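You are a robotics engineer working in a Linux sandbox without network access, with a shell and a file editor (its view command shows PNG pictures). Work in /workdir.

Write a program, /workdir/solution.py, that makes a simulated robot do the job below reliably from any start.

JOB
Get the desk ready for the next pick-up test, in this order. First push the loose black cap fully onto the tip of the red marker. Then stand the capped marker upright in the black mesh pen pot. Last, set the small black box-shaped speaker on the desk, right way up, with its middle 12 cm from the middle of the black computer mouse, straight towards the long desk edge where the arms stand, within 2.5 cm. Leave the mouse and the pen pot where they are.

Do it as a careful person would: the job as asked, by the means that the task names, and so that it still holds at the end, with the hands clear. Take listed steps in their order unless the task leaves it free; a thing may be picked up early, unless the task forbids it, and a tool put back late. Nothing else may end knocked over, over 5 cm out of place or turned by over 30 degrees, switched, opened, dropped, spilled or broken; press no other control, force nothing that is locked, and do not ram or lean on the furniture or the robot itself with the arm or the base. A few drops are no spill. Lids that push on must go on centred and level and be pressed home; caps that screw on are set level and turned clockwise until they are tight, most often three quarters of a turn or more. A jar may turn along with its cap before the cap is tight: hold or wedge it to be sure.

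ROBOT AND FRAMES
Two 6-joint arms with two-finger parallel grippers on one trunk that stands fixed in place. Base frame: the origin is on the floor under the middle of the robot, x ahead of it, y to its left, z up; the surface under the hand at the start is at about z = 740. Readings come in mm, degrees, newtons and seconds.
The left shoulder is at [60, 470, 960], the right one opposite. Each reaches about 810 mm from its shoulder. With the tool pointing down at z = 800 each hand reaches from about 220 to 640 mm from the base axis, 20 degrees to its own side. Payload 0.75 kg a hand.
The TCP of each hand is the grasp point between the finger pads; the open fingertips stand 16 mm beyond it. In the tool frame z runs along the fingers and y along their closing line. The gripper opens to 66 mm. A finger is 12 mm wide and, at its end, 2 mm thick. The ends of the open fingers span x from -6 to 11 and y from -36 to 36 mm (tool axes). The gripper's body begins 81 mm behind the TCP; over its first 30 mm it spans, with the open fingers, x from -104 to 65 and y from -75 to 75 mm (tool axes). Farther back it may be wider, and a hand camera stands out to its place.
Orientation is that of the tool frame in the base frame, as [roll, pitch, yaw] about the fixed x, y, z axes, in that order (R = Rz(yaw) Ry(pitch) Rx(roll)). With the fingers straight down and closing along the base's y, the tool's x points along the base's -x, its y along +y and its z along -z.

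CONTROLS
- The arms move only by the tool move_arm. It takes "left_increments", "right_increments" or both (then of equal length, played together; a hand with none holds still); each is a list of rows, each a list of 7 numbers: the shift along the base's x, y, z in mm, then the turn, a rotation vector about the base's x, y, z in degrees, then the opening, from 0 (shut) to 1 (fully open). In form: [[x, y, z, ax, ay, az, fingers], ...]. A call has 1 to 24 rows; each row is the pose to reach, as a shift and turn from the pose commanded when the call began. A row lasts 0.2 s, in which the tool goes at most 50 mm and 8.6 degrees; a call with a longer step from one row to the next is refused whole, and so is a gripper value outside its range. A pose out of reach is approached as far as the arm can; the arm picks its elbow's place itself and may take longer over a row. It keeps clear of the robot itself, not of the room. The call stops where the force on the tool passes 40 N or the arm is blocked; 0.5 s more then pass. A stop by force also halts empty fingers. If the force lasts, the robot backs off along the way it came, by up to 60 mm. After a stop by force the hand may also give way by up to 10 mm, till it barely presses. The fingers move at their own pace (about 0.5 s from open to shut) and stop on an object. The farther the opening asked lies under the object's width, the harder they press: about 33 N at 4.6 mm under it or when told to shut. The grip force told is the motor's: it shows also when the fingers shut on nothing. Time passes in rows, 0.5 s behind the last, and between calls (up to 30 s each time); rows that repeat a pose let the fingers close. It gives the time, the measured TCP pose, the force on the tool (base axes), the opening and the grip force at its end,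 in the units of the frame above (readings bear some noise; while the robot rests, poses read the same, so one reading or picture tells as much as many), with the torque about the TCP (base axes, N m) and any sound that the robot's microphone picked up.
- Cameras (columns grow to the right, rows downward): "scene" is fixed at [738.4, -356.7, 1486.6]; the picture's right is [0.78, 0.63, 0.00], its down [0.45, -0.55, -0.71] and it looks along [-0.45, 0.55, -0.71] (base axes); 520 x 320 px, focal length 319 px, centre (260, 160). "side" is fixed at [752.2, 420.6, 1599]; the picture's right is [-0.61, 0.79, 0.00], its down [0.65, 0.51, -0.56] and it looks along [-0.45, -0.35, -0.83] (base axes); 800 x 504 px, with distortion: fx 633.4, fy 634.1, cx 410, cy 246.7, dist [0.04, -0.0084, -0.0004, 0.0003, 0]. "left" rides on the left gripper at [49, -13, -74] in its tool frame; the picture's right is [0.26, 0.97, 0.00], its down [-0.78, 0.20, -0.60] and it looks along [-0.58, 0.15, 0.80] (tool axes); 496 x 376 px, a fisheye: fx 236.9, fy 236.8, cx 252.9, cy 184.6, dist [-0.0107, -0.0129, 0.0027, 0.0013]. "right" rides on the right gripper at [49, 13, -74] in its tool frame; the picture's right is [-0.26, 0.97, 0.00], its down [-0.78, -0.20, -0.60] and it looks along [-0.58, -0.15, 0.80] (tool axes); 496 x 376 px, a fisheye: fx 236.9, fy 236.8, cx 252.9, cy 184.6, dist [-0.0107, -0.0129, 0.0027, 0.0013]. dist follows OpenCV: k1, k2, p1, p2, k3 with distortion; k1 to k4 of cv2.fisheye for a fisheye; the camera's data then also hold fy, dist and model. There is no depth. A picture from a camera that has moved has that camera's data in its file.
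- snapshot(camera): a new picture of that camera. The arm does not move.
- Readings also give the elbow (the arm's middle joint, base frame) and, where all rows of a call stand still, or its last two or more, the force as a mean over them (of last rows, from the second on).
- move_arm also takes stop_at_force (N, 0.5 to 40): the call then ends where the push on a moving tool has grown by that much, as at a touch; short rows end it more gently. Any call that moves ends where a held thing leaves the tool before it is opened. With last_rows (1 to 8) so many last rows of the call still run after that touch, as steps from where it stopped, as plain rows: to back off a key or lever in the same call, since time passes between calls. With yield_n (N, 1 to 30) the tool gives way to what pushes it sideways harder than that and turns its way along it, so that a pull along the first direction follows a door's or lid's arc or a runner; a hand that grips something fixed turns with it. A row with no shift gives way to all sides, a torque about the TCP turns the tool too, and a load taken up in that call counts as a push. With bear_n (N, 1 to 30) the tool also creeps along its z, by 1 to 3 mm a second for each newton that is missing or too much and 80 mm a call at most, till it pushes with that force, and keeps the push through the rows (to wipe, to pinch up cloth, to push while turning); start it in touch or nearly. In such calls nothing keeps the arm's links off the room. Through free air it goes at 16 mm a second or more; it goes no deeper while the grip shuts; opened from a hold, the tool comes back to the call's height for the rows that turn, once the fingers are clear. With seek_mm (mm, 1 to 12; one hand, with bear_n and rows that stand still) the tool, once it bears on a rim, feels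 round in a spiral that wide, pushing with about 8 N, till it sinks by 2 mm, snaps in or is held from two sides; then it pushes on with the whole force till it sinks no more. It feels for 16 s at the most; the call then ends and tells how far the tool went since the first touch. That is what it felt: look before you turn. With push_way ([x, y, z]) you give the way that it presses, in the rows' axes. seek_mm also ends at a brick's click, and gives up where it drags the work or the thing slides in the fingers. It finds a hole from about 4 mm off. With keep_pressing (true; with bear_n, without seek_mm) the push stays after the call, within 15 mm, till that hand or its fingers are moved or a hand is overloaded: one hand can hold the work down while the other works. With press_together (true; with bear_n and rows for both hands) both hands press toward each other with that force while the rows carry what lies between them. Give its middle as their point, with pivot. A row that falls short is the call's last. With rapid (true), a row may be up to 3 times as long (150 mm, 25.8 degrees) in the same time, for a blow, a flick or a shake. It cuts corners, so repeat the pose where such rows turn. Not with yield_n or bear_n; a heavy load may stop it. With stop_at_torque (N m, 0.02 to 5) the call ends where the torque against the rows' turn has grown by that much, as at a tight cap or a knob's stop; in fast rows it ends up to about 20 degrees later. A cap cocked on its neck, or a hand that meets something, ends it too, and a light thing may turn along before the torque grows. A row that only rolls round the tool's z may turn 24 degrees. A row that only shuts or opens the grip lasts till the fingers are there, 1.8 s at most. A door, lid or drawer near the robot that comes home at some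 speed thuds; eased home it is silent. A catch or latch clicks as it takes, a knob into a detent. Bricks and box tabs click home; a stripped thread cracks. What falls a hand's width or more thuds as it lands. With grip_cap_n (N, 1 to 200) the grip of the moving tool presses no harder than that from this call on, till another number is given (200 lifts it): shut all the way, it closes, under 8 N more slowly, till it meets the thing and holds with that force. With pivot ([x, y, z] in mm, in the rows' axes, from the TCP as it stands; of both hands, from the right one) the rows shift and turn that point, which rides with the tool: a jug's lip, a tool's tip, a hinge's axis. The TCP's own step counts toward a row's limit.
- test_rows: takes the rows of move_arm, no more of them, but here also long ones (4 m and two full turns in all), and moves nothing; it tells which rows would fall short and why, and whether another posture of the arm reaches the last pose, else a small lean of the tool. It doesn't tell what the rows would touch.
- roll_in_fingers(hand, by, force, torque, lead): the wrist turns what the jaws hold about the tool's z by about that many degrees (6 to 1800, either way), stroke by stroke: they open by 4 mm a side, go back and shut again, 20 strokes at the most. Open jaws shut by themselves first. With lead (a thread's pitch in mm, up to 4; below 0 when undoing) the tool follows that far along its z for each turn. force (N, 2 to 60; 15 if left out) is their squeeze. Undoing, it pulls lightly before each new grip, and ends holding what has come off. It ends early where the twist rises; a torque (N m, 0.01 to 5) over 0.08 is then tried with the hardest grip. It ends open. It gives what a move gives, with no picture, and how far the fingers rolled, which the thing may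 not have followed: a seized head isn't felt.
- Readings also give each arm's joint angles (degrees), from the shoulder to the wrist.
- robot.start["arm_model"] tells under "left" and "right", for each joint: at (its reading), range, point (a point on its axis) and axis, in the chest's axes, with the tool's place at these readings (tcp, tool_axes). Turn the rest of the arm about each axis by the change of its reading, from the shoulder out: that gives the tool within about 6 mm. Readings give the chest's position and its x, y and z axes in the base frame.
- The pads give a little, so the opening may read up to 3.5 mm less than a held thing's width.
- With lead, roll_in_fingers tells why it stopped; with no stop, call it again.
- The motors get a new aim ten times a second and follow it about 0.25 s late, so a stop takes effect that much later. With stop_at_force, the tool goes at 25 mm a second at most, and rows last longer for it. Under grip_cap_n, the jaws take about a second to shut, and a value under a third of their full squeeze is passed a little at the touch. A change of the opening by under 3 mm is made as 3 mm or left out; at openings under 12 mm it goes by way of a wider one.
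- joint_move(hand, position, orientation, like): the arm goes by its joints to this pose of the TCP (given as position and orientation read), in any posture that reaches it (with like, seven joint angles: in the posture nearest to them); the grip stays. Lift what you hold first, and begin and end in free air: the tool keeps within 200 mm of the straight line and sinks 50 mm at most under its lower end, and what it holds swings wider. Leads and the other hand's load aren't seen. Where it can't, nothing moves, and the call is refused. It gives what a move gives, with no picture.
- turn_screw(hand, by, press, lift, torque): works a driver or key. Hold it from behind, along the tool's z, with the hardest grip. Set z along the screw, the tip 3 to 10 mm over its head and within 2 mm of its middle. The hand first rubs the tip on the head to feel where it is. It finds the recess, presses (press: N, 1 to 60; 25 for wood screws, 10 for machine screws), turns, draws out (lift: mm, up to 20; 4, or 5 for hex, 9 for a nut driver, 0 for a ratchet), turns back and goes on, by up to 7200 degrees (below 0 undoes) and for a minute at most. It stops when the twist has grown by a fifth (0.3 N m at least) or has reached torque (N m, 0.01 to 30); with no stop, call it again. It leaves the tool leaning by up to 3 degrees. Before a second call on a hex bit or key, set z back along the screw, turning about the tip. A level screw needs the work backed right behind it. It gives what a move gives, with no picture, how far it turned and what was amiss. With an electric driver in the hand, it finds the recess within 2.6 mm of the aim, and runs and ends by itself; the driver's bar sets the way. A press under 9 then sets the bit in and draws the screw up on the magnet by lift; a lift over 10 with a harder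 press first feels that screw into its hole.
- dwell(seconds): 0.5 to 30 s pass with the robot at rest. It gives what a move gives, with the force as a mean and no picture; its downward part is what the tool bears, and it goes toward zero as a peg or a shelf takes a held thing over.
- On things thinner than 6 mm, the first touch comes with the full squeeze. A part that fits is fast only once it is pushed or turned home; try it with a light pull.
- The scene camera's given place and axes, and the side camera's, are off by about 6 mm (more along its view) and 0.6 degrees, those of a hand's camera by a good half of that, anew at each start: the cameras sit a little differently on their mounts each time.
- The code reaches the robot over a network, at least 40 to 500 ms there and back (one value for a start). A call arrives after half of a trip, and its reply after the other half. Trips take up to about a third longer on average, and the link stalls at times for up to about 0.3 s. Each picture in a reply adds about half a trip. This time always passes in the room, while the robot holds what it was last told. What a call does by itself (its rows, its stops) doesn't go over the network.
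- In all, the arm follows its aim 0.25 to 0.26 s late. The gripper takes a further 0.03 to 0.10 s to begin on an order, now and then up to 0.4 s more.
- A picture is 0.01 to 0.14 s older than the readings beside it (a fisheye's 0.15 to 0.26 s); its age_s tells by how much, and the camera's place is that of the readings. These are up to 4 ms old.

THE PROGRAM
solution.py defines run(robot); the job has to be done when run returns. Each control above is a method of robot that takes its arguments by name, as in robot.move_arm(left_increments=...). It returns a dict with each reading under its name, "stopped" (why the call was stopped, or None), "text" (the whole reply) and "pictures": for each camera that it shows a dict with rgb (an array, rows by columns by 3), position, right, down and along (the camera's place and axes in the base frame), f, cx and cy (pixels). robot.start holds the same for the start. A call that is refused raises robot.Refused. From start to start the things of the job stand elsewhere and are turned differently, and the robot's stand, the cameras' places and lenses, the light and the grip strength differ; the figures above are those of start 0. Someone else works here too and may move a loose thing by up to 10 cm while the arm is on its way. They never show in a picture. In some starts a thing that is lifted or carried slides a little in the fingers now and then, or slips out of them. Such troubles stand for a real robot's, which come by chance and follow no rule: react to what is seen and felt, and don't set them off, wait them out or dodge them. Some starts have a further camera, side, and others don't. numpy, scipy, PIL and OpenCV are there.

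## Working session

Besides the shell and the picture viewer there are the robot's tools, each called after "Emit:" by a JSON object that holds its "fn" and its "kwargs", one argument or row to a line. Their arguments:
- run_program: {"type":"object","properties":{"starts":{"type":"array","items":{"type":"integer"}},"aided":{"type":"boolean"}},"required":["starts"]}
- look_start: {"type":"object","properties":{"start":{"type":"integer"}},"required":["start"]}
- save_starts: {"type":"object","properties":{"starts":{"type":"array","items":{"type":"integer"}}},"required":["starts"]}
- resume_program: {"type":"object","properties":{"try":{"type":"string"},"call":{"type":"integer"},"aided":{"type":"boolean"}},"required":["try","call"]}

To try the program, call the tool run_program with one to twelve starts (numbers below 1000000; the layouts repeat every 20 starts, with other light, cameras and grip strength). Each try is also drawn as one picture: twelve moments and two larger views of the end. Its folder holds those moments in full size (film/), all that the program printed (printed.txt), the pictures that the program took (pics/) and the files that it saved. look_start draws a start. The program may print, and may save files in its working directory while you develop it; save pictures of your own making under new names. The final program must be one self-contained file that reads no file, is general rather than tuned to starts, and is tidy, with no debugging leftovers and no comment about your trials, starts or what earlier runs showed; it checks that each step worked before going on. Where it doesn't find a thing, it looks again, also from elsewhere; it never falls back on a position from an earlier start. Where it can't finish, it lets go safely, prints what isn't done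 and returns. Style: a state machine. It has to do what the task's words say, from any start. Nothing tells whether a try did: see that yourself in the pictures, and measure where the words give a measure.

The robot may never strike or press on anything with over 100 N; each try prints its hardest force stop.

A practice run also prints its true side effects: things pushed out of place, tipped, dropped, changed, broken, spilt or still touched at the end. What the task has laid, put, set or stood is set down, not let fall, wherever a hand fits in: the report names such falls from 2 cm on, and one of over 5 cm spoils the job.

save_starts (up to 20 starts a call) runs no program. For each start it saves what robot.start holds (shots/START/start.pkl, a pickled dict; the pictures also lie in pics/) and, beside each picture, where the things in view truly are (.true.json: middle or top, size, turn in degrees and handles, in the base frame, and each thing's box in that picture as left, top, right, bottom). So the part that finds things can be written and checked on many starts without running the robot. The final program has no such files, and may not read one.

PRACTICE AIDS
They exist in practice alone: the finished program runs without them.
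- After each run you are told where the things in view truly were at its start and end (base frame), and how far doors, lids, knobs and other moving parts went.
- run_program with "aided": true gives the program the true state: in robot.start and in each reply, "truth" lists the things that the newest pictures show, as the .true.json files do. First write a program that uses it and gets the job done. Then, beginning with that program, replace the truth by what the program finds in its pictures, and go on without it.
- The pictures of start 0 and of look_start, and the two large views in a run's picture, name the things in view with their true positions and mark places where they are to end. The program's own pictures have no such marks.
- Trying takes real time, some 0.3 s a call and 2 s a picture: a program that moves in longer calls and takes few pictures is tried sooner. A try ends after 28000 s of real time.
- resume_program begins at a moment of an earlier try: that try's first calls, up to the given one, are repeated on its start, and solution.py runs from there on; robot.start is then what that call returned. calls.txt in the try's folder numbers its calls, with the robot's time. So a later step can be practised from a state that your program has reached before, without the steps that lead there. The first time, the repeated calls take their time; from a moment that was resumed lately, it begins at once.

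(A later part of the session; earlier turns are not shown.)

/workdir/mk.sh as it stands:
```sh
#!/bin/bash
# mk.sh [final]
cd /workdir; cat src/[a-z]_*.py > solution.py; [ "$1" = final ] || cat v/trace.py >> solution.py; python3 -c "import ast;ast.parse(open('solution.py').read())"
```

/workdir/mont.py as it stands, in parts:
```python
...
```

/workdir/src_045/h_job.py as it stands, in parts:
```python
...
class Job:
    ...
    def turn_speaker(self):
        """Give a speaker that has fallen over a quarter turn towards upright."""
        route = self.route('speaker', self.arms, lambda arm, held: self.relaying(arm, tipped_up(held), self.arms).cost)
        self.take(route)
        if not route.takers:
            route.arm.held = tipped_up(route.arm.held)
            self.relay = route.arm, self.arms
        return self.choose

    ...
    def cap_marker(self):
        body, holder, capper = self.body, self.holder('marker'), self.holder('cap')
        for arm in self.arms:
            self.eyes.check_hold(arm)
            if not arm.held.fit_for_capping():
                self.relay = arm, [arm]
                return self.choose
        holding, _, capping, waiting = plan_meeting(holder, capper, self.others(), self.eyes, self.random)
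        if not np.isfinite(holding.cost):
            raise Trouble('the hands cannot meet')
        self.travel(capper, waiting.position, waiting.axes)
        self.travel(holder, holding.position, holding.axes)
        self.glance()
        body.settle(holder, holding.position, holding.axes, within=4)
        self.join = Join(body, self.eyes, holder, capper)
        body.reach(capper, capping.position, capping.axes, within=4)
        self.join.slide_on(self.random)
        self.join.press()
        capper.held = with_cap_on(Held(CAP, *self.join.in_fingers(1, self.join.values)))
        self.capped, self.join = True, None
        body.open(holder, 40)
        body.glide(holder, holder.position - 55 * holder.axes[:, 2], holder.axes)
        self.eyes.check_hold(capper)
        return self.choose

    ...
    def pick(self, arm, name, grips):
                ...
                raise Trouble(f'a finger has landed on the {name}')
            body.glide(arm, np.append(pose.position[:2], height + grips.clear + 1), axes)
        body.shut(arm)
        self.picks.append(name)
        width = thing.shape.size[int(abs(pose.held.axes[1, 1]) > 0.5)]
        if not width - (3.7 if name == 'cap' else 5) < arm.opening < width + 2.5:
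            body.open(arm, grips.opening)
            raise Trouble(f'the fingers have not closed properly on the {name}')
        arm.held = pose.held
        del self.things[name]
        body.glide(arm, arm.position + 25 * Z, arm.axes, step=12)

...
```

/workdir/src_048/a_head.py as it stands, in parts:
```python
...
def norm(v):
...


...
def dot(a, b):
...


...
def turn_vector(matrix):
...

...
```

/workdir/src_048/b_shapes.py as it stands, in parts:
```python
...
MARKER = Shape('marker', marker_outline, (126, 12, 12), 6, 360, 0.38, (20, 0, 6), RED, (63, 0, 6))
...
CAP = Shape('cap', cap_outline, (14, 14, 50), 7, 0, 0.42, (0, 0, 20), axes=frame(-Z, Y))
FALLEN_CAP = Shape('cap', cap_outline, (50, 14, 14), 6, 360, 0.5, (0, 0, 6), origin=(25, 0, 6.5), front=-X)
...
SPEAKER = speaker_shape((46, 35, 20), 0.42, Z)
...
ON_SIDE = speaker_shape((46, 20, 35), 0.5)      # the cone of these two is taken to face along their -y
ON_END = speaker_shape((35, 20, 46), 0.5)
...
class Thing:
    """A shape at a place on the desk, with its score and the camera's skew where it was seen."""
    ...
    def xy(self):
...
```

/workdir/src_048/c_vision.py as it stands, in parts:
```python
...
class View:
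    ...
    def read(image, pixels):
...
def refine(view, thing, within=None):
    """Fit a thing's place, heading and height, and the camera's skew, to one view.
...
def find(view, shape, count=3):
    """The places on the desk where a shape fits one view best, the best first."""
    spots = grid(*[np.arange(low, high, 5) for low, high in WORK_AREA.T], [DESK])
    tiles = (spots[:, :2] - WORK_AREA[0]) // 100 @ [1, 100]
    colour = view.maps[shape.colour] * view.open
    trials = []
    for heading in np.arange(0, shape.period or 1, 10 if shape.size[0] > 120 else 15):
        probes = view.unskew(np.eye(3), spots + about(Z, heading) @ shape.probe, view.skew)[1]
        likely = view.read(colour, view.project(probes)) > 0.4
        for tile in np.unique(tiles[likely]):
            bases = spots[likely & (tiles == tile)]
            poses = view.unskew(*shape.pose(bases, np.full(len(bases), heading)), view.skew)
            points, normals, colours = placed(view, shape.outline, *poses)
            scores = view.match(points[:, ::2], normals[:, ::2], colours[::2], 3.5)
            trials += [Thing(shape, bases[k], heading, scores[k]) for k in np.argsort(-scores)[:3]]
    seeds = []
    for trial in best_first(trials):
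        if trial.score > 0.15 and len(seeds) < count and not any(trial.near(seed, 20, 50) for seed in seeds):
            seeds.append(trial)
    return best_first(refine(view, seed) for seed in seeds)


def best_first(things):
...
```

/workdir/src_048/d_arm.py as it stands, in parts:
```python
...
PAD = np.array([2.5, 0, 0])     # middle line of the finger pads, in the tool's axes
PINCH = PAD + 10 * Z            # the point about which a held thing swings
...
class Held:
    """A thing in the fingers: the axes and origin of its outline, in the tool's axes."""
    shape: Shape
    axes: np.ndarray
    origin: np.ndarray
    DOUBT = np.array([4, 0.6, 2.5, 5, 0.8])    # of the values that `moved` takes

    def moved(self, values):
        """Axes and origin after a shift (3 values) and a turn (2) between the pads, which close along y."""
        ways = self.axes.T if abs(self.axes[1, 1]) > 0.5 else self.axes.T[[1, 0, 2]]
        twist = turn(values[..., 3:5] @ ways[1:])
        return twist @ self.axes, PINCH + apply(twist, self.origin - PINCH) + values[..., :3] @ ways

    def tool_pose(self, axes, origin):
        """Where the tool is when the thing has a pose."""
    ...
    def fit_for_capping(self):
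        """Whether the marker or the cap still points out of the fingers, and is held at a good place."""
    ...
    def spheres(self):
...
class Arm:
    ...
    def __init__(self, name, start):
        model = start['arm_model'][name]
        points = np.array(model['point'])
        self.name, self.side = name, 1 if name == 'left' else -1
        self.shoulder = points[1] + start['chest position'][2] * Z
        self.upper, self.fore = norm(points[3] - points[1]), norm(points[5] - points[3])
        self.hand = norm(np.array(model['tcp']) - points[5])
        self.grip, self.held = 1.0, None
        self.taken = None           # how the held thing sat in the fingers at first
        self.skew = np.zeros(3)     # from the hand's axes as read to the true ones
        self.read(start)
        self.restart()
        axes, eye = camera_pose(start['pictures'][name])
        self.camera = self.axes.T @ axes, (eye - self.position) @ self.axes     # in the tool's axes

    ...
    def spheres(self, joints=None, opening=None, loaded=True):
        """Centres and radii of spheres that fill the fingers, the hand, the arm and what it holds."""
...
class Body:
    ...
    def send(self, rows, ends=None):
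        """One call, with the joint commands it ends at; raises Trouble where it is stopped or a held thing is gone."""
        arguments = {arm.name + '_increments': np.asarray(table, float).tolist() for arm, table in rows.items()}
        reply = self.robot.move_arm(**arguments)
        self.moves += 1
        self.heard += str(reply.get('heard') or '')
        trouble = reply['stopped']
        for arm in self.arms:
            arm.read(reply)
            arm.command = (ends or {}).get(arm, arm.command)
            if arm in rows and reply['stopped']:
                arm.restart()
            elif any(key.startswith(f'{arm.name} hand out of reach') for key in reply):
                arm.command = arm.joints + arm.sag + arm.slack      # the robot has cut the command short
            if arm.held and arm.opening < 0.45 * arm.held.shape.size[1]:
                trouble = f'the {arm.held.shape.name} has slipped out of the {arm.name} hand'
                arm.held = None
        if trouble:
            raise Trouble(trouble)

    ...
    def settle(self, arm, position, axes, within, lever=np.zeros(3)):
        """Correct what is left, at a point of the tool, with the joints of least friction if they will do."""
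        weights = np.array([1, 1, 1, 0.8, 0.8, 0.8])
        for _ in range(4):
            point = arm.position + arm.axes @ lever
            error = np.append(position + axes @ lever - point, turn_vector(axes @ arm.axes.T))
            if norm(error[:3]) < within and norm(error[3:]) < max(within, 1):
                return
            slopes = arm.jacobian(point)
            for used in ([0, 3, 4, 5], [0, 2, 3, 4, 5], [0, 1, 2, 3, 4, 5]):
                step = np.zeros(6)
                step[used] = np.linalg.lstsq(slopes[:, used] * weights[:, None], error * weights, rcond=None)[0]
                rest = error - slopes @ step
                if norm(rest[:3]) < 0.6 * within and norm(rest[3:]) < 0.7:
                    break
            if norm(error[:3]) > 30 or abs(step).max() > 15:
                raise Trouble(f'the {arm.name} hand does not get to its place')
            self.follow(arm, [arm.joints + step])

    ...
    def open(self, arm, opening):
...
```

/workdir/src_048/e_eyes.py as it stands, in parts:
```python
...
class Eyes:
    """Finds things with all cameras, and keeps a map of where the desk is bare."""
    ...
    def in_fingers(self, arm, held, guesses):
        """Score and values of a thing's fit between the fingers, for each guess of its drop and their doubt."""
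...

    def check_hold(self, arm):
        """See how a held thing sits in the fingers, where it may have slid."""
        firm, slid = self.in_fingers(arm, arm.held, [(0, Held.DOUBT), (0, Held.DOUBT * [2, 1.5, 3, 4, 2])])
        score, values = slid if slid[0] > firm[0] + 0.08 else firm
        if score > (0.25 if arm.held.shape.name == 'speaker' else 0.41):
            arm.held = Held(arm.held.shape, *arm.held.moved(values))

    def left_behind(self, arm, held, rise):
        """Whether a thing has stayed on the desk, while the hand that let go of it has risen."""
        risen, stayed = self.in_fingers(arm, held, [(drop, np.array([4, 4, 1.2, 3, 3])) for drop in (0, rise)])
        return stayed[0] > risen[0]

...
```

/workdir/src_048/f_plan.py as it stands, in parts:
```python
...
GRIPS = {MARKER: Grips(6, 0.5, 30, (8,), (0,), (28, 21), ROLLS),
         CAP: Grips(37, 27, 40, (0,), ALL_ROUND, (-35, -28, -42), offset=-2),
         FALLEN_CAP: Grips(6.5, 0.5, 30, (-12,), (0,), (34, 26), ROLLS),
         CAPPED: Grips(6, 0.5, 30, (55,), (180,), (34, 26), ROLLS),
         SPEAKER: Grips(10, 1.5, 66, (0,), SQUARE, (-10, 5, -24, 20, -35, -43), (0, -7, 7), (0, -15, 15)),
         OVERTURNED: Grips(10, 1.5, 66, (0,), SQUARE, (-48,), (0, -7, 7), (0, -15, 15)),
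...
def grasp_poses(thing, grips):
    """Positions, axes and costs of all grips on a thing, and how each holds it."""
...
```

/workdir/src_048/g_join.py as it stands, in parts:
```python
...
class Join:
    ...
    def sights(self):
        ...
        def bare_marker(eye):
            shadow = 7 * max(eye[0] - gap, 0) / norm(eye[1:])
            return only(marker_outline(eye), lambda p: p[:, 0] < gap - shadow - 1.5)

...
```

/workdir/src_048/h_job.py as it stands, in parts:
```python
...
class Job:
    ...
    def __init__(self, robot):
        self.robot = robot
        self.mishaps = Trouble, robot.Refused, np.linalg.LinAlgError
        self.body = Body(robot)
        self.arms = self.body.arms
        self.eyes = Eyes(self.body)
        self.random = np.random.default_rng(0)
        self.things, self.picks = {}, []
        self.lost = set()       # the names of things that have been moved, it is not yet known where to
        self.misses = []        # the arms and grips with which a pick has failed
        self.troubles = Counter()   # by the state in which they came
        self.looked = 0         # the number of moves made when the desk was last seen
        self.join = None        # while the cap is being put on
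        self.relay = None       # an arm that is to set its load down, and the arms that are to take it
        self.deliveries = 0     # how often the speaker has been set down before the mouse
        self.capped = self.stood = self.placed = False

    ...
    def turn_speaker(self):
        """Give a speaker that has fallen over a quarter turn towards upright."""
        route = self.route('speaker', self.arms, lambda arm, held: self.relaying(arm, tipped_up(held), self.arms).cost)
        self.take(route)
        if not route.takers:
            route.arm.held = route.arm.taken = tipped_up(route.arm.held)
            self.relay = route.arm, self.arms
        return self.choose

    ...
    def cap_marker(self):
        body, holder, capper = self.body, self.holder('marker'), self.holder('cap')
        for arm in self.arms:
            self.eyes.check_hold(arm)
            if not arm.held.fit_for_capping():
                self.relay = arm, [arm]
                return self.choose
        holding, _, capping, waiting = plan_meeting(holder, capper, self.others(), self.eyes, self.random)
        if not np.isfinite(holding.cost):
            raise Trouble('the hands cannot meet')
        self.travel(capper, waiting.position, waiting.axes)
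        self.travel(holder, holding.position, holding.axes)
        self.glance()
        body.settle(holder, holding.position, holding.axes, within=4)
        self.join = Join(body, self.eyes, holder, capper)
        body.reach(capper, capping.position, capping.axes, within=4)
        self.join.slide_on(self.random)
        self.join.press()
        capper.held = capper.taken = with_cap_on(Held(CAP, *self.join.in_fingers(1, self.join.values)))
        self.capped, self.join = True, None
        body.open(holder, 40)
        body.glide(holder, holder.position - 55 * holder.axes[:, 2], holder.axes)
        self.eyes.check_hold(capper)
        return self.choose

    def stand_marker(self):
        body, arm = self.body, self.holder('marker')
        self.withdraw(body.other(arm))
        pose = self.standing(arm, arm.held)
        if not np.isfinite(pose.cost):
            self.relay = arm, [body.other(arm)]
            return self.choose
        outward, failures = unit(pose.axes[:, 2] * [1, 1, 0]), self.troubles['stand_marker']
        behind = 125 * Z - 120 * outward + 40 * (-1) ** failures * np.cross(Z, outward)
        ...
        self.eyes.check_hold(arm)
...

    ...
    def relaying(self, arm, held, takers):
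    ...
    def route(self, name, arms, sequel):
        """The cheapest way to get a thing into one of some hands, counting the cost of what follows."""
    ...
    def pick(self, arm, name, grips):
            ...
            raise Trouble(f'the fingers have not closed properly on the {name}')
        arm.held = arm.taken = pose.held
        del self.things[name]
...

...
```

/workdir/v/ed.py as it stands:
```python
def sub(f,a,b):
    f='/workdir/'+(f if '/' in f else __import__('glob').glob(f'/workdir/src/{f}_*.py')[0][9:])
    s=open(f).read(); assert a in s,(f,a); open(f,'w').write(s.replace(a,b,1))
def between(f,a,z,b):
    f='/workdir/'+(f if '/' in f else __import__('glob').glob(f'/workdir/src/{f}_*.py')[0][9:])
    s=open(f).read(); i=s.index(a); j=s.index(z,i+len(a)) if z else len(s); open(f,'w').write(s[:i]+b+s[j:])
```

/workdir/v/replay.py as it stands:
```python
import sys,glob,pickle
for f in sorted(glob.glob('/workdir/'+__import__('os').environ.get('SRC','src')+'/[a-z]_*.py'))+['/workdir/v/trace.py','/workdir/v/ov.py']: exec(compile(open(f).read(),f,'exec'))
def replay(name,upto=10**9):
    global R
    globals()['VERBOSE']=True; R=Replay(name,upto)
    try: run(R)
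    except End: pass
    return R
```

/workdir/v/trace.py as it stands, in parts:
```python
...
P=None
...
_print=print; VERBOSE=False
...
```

View /workdir/v/a.png

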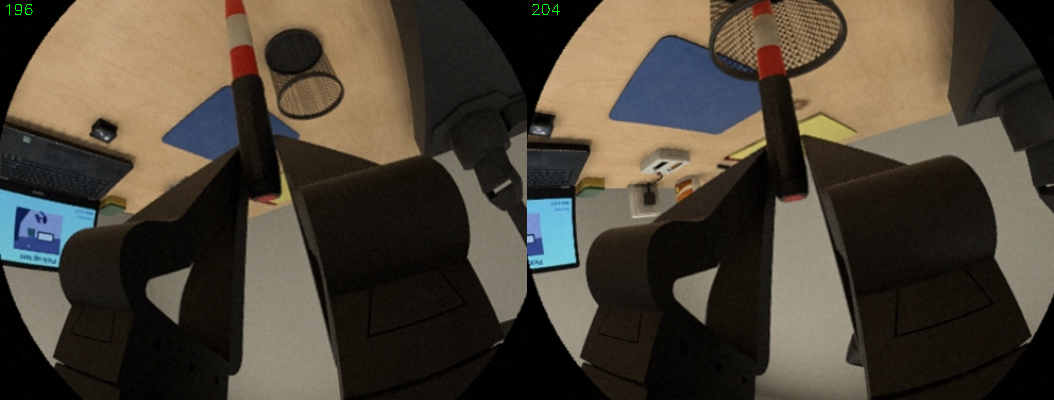

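```bash
cd /workdir && cat > /tmp/e2.py <<'E'
exec(open('/workdir/v/ed.py').read())
sub('d',"""        for _ in range(4):
            point = arm.position + arm.axes @ lever
            error = np.append(position + axes @ lever - point, turn_vector(axes @ arm.axes.T))
            if norm(error[:3]) < within and norm(error[3:]) < max(within, 1):
                return""","""        for leeway in (0, 0, 0, 1, 2.5, 3.5, 4.5, 5.5):
            point = arm.position + arm.axes @ lever
            error = np.append(position + axes @ lever - point, turn_vector(axes @ arm.axes.T))
            if max(norm(error[:3]), norm(error[3:])) < within + leeway:
                return""")
sub('g',"p[:, 0] < gap - shadow - 1.5)","p[:, 0] < max(gap - shadow - 1.5, -100))")
sub('h',"Trouble, robot.Refused, np.linalg.LinAlgError","Trouble, robot.Refused, ValueError, cv2.error")
sub('d',"""        self.taken = None           # how the held thing sat in the fingers at first
""","")
sub('h',"arm.held = arm.taken = pose.held","arm.held = pose.held")
sub('h',"capper.held = capper.taken = with","capper.held = with")
sub('h',"route.arm.held = route.arm.taken = tipped","route.arm.held = tipped")
sub('h',"""            if not np.isfinite(pose.cost):
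                pose = self.relaying(arm, arm.taken, self.arms)""","""            if not np.isfinite(pose.cost):
                pose = self.relaying(arm, arm.held.as_taken or arm.held, self.arms)""")
sub('d',"""    origin: np.ndarray
    DOUBT""","""    origin: np.ndarray
    as_taken: 'Held' = None
    DOUBT""")
between('e',"    def check_hold(self, arm):","    def left_behind",'''    def check_hold(self, arm):
        """See how a held thing sits in the fingers, where it may have slid since it was taken."""
        taken, wide = arm.held.as_taken or arm.held, Held.DOUBT * [2, 1.5, 3, 4, 2]
        best = 0.22 if taken.shape.name == 'speaker' else 0.38
        for score, values in self.in_fingers(arm, taken, [(0, Held.DOUBT), (0, wide)]):
            held = Held(taken.shape, *taken.moved(values), taken)
            score -= 0.015 * dot(values / wide, values / wide)
            if score > best and norm(held.spheres()[:, :3] - PINCH).min() < 22:
                arm.held, best = held, score + 0.06

''')
sub('h',"""        for arm in self.arms:
            self.eyes.check_hold(arm)
            if not arm.held.fit_for_capping():""","""        for arm, patience in ((capper, 3), (holder, 4)):
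            self.eyes.check_hold(arm)
            hopeless = self.troubles['cap_marker'] >= patience * self.picks.count(arm.held.shape.name)
            if hopeless or not arm.held.fit_for_capping():""")
E
python3 /tmp/e2.py; grep -n "settle(\|reach(" src/*.py | grep -o "within[^,)]*" | sort | uniq -c
cat > /tmp/r.py <<'E'
exec(open('v/replay.py').read())
for shape,vals in ((CAP,[[0]*5,[28.9,1,1.9,52.2,-1.4],[13.7,.2,-7.5,63.6,-1.6],[15.7,.1,-1.2,24.6,-.5],[-27,0,0,0,0],[.5,.1,-7.8,22.3,.4],[8,0,7,0,0],[8,0,-7,0,0]]),(SPEAKER,[[0]*5,[22,-2,11,-7,0],[-4.5,0,-13,-4,0],[0,0,8,0,0]]),(MARKER,[[0]*5,[0,0,-8,0,0]]),(ON_END,[[0]*5]),(ON_SIDE,[[0]*5]),(FALLEN_CAP,[[0]*5])):
    p,a,c,ha,ho=grasp_poses(Thing(shape,np.zeros(3),0),GRIPS[shape])
    h=Held(shape,ha[0],ho[0])
    for v in vals:
        g=Held(shape,*h.moved(np.array(v,float))); _print(shape.name,v,'%.1f'%norm(g.spheres()[:,:3]-PINCH).min(), 'behind %.1f'%((g.origin-PAD-12*Z)@g.axes[:,0]))
E
python3 /tmp/r.py
```

```text
      3 within
      1 within=1 + distance / 12
      1 within=1.3
      1 within=2
      3 within=3
      2 within=4
cap [0, 0, 0, 0, 0] 3.1 behind 32.3
cap [28.9, 1, 1.9, 52.2, -1.4] 24.3 behind 48.2
cap [13.7, 0.2, -7.5, 63.6, -1.6] 8.8 behind 45.0
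cap [15.7, 0.1, -1.2, 24.6, -0.5] 6.4 behind 46.8
cap [-27, 0, 0, 0, 0] 2.0 behind 5.3
cap [0.5, 0.1, -7.8, 22.3, 0.4] 7.4 behind 35.4
cap [8, 0, 7, 0, 0] 7.3 behind 40.3
cap [8, 0, -7, 0, 0] 7.9 behind 40.3
speaker [0, 0, 0, 0, 0] 14.9 behind 0.6
speaker [22, -2, 11, -7, 0] 15.2 behind 24.0
speaker [-4.5, 0, -13, -4, 0] 15.7 behind -4.7
speaker [0, 0, 8, 0, 0] 17.5 behind 0.6
marker [0, 0, 0, 0, 0] 3.0 behind 55.4
marker [0, 0, -8, 0, 0] 10.6 behind 55.4
speaker [0, 0, 0, 0, 0] 14.9 behind -0.0
speaker [0, 0, 0, 0, 0] 15.0 behind -0.0
cap [0, 0, 0, 0, 0] 2.5 behind 37.3
```

```bash
cd /workdir && cat > /tmp/e3.py <<'E'
exec(open('/workdir/v/ed.py').read())
between('e',"    def check_hold(self, arm):","    def left_behind",'''    def check_hold(self, arm):
        """See how a held thing sits in the fingers, where it may have slid a little since it was taken."""
        taken, wide = arm.held.as_taken or arm.held, Held.DOUBT * [2, 1.5, 3, 4, 2]
        best = 0.22 if taken.shape.name == 'speaker' else 0.36
        for score, values in self.in_fingers(arm, taken, [(0, Held.DOUBT), (0, wide)]):
            score -= 0.015 * dot(values / wide, values / wide)
            if score > best and abs(values[3]) < 40:
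                arm.held, best = Held(taken.shape, *taken.moved(values), taken), score + 0.06

''')
E
python3 /tmp/e3.py; grep -n "!!\|== take" runs/048_start104/trace.txt runs/048_start96/trace.txt runs/048_start81/trace.txt | cut -c1-190; sed -n 1,22p runs/048_start104/trace.txt | cut -c1-190
```

```text
runs/048_start104/trace.txt:2:[0 0s] == take marker left 9.9 (0, 15, -15, 30, -30, -42) ['right']
runs/048_start104/trace.txt:5:!! fetch_parts: moved meanwhile: marker
runs/048_start104/trace.txt:9:!! survey: moved meanwhile: marker
runs/048_start104/trace.txt:13:[21 51s] == take marker left 9.9 (0, 15, -15, 30, -30, -42) ['right']
runs/048_start104/trace.txt:16:!! fetch_parts: moved meanwhile: marker
runs/048_start104/trace.txt:20:!! survey: moved meanwhile: marker
runs/048_start104/trace.txt:24:[41 101s] == take marker right 16.6 (0, 15, -15, 30, -30, -42) ['right']
runs/048_start104/trace.txt:41:[105 227s] == take marker right 0.1 (28,) []
runs/048_start104/trace.txt:49:[129 284s] == take cap left 1.0 (-35,) []
runs/048_start104/trace.txt:92:[260 474s] == take speaker left 3.5 (-24,) []
runs/048_start104/trace.txt:111:!! The desk is ready.
runs/048_start104/trace.txt:112:!! 326 calls, picks ['marker', 'marker', 'cap', 'speaker'] pecks 2
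runs/048_start96/trace.txt:2:[0 0s] == take marker right 4.4 (21,) []
runs/048_start96/trace.txt:8:!! fetch_parts: the marker is not where it was
runs/048_start96/trace.txt:12:!! survey: moved meanwhile: marker
runs/048_start96/trace.txt:16:[27 62s] == take marker right 0.3 (28,) []
runs/048_start96/trace.txt:24:[52 117s] == take cap left 2.2 (-42,) []
runs/048_start96/trace.txt:66:[195 334s] == take speaker right 4.7 (-35,) []
runs/048_start96/trace.txt:85:!! The desk is ready.
runs/048_start96/trace.txt:86:!! 262 calls, picks ['marker', 'cap', 'speaker'] pecks 1
runs/048_start81/trace.txt:2:[0 0s] == take marker right 8.3 (0, 15, -15, 30, -30, -42) ['left']
runs/048_start81/trace.txt:19:[63 114s] == take marker left 0.9 (28,) []
runs/048_start81/trace.txt:27:[94 178s] == take cap right 1.4 (-35,) []
runs/048_start81/trace.txt:72:[232 389s] == take speaker left 6.0 (-35,) []
runs/048_start81/trace.txt:92:!! The desk is ready.
runs/048_start81/trace.txt:93:!! 311 calls, picks ['marker', 'marker', 'cap', 'speaker'] pecks 3
[0 0s]    seen mou [681.  38.] h2 s1.16 e[ 4. -2.] | pot [329.  81.] h-0 s1.52 e[ 4. -3.] | spe [514. 159.] h104 s1.34 e[ 4. -3.] | mar [468.  47.] h0 s1.68 e[ 5. -3.] | cap [553.  26.] h-0 
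[0 0s] == take marker left 9.9 (0, 15, -15, 30, -30, -42) ['right']
[6 16s]    seen mou 0.74 e6 | pot 1.32 e6 | spe 1.35 e6 | mar 1.32 e7 | cap 0.65 e9
[11 28s]    seen mou 0.73 e3 | spe 1.39 e3 | mar 1.25 e15 | cap 0.69 e6 | pot 0.39 e3
!! fetch_parts: moved meanwhile: marker
[11 28s] == recover
[11 28s] == survey
[16 40s]    seen mou 1.29 e4 | pot 1.28 e5 | spe 1.39 e5 | mar 1.25 e5 | cap 1.13 e5
!! survey: moved meanwhile: marker
[16 40s] == recover
[16 40s] == survey
[21 51s]    seen mou 1.62 e5 | pot 1.07 e6 | spe 1.39 e5 | mar 1.62 e6 | cap 1.39 e5
[21 51s] == take marker left 9.9 (0, 15, -15, 30, -30, -42) ['right']
[26 66s]    seen mou 1.27 e4 | pot 1.26 e5 | spe 1.38 e4 | mar 1.25 e5 | cap 1.07 e5
[31 79s]    seen mou 0.75 e3 | spe 0.98 e3 | mar 1.30 e15 | cap 0.73 e3 | pot 0.40 e3
!! fetch_parts: moved meanwhile: marker
[31 79s] == recover
[31 79s] == survey
[36 90s]    seen mou 1.29 e5 | pot 1.26 e5 | spe 1.36 e5 | mar 1.27 e5 | cap 1.08 e5
!! survey: moved meanwhile: marker
[36 90s] == recover
[36 90s] == survey
```

```bash
cd /workdir && python3 v/mont.py 048_start104 8 9 10 11; cat > /tmp/r.py <<'E'
exec(open('v/replay.py').read())
f=Eyes.sightings
def g(view,shapes):
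    r=f(view,shapes); _print(len(P.log)-1,[(t.xy.round().tolist(),round(t.heading),round(t.score,2)) for t in r if t.shape.name=='marker']); return r
Eyes.sightings=staticmethod(g)
replay('048_start104',11)
E
SRC=src_048 python3 /tmp/r.py | cut -c1-200
```

```text
0 [([471.0, 46.0], 0, 0.59), ([453.0, 46.0], 180, 0.48)]
0 [([454.0, 46.0], 0, 0.75), ([436.0, 46.0], 180, 0.6)]
0 [([461.0, 59.0], -2, 0.66), ([450.0, 54.0], 178, 0.5)]
0 [([467.0, 29.0], -3, 0.59), ([442.0, 28.0], 177, 0.47)]
[0 0s]    seen mou [681.  38.] h2 s1.16 e[ 4. -2.] | pot [329.  81.] h-0 s1.52 e[ 4. -3.] | spe [514. 159.] h104 s1.34 e[ 4. -3.] | mar [468.  47.] h0 s1.68 e[ 5. -3.] | cap [553.  26.] h-0 s0.94 e[ 3
[0 0s] == take marker left 9.9 (0, 15, -15, 30, -30, -42) ['right']
6 [([468.0, 47.0], 0, 0.59), ([450.0, 47.0], 180, 0.48)]
6 [([468.0, 47.0], 0, 0.74), ([449.0, 47.0], 180, 0.6)]
6 [([461.0, 58.0], -2, 0.67), ([448.0, 55.0], 178, 0.51)]
6 []
[6 16s]    seen mou 0.74 e6 | pot 1.32 e6 | spe 1.35 e6 | mar 1.32 e7 | cap 0.65 e9
11 [([470.0, 49.0], 0, 0.55), ([451.0, 50.0], 180, 0.51)]
11 [([471.0, 50.0], 0, 0.69), ([452.0, 50.0], 180, 0.59)]
11 [([448.0, 51.0], 178, 0.84), ([535.0, 42.0], 167, 0.47), ([403.0, 55.0], 353, 0.39)]
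11 []
[11 28s]    seen mou 0.73 e3 | spe 1.39 e3 | mar 1.25 e15 | cap 0.69 e6 | pot 0.39 e3
fetch_parts: moved meanwhile: marker
[11 28s] == recover
[11 28s] == survey
```

View /workdir/v/a.png

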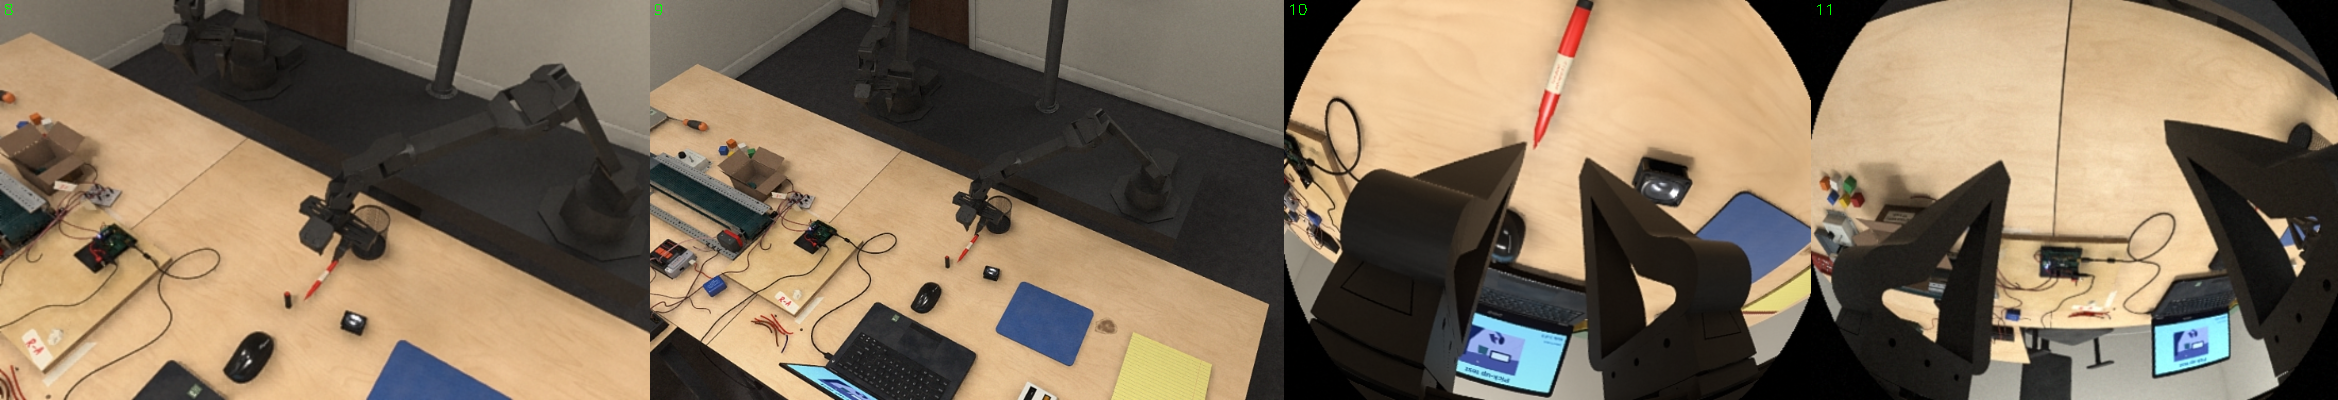

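```bash
cd /workdir && cat > /tmp/e4.py <<'E'
exec(open('/workdir/v/ed.py').read())
sub('c',"""    return best_first(refine(view, seed) for seed in seeds)
""","""    found = best_first(refine(view, seed) for seed in seeds)
    if shape is MARKER:     # its label lies 9 mm behind its middle, and it looks much the same turned about that
        found += [refine(view, Thing(shape, thing.base - 18 * thing.pose()[0][:, 0], thing.heading + 180))
                  for thing in found[:1]]
    return best_first(found)
""")
E
python3 /tmp/e4.py; python3 /tmp/r.py | cut -c1-200 | tail -8; grep -n "mar [0-9.]* e\(1[5-9]\|2[0-9]\)" runs/04[1-8]*/trace.txt | cut -c1-150
```

```text
6 []
[6 16s]    seen mou 0.74 e6 | pot 1.32 e6 | spe 1.35 e6 | mar 1.32 e7 | cap 0.65 e9
11 [([470.0, 49.0], 0, 0.55), ([451.0, 50.0], 180, 0.51), ([451.0, 50.0], 180, 0.51)]
11 [([471.0, 50.0], 0, 0.69), ([452.0, 50.0], 180, 0.59), ([452.0, 50.0], 180, 0.59)]
11 [([470.0, 51.0], 358, 0.94), ([448.0, 51.0], 178, 0.84), ([535.0, 42.0], 167, 0.47), ([403.0, 55.0], 353, 0.39)]
11 []
[11 28s]    seen mou 0.73 e3 | spe 1.39 e4 | mar 1.50 e4 | cap 0.69 e6 | pot 0.39 e3
[11 28s]    close mar [470.  50.] h-2 s0.94 e[ 7. -0.] z-1 skew [-0.8 -2.   0.4]
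runs/041_start64/trace.txt:4:[11 22s]    seen mou 0.65 e3 | spe 1.33 e2 | mar 1.35 e16 | cap 0.68 e3 | pot 0.38 e3
runs/041_start64/trace.txt:6:[17 31s]    seen mou 0.70 e3 | spe 0.76 e2 | mar 0.82 e16 | cap 0.69 e4 | pot 0.46 e5
runs/042_start71/trace.txt:6:[16 34s]    seen pot 0.93 e2 | mou 0.36 e4 | spe 1.07 e3 | mar 0.76 e18 | cap 0.49 e4
runs/045_start81/trace.txt:11:[27 53s]    seen mou 1.20 e2 | pot 0.74 e1 | spe 1.83 e2 | mar 0.74 e18 | cap 1.36 e2
runs/048_start104/trace.txt:4:[11 28s]    seen mou 0.73 e3 | spe 1.39 e3 | mar 1.25 e15 | cap 0.69 e6 | pot 0.39 e3
runs/048_start104/trace.txt:15:[31 79s]    seen mou 0.75 e3 | spe 0.98 e3 | mar 1.30 e15 | cap 0.73 e3 | pot 0.40 e3
```

```bash
cd /workdir && sed -i "s/replay('048_start104',11)/replay(sys.argv[1],int(sys.argv[2]))/" /tmp/r.py && python3 /tmp/r.py 045_start81 27 | cut -c1-200 | tail -7;  python3 /tmp/r.py 042_start71 16 | cut -c1-200 | tail -6; python3 /tmp/r.py 041_start64 17 | cut -c1-200 | tail -6
```

```text
[21 39s]    seen mou 0.83 e3 | pot 1.11 e4 | spe 1.48 e6 | mar 1.31 e4 | cap 0.92 e4
27 [([332.0, 22.0], -1, 0.57), ([314.0, 22.0], 179, 0.56), ([314.0, 22.0], 179, 0.56)]
27 []
27 [([331.0, 35.0], 354, 0.49), ([312.0, 38.0], 174, 0.43)]
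27 [([337.0, 31.0], 361, 0.49), ([318.0, 37.0], 180, 0.44)]
[27 53s]    seen mou 1.21 e2 | pot 0.60 e1 | spe 1.84 e2 | mar 0.87 e2 | cap 1.36 e2
[27 53s] == take marker left 8.7 (0, 15, -15, 30, -30, -42) ['left']
16 []
16 [([361.0, 42.0], 360, 0.89), ([342.0, 41.0], 179, 0.61)]
[16 34s]    seen pot 0.93 e2 | mou 0.36 e4 | spe 1.07 e3 | mar 1.27 e2 | cap 0.49 e4
fetch_parts: moved meanwhile: marker
[16 34s] == recover
[16 34s] == survey
17 [([453.0, 49.0], 0, 0.47)]
17 [([466.0, 49.0], 360, 0.81), ([447.0, 49.0], 180, 0.53), ([455.0, 48.0], -1, 0.41)]
17 [([468.0, 50.0], 359, 0.95), ([448.0, 50.0], 179, 0.75)]
17 []
[17 31s]    seen mou 0.70 e6 | spe 0.76 e7 | mar 1.56 e4 | cap 0.69 e7 | pot 0.46 e5
[17 31s]    close mar [468.  50.] h-1 s0.95 e[ 5. -0.] z-3 skew [-0.8 -2.1  0.4]
```

```bash
cd /workdir && ./mk.sh && rm -rf src_049 && cp -r src src_049 && awk 'length>120' src/*.py | wc -l
```

```text
0
```

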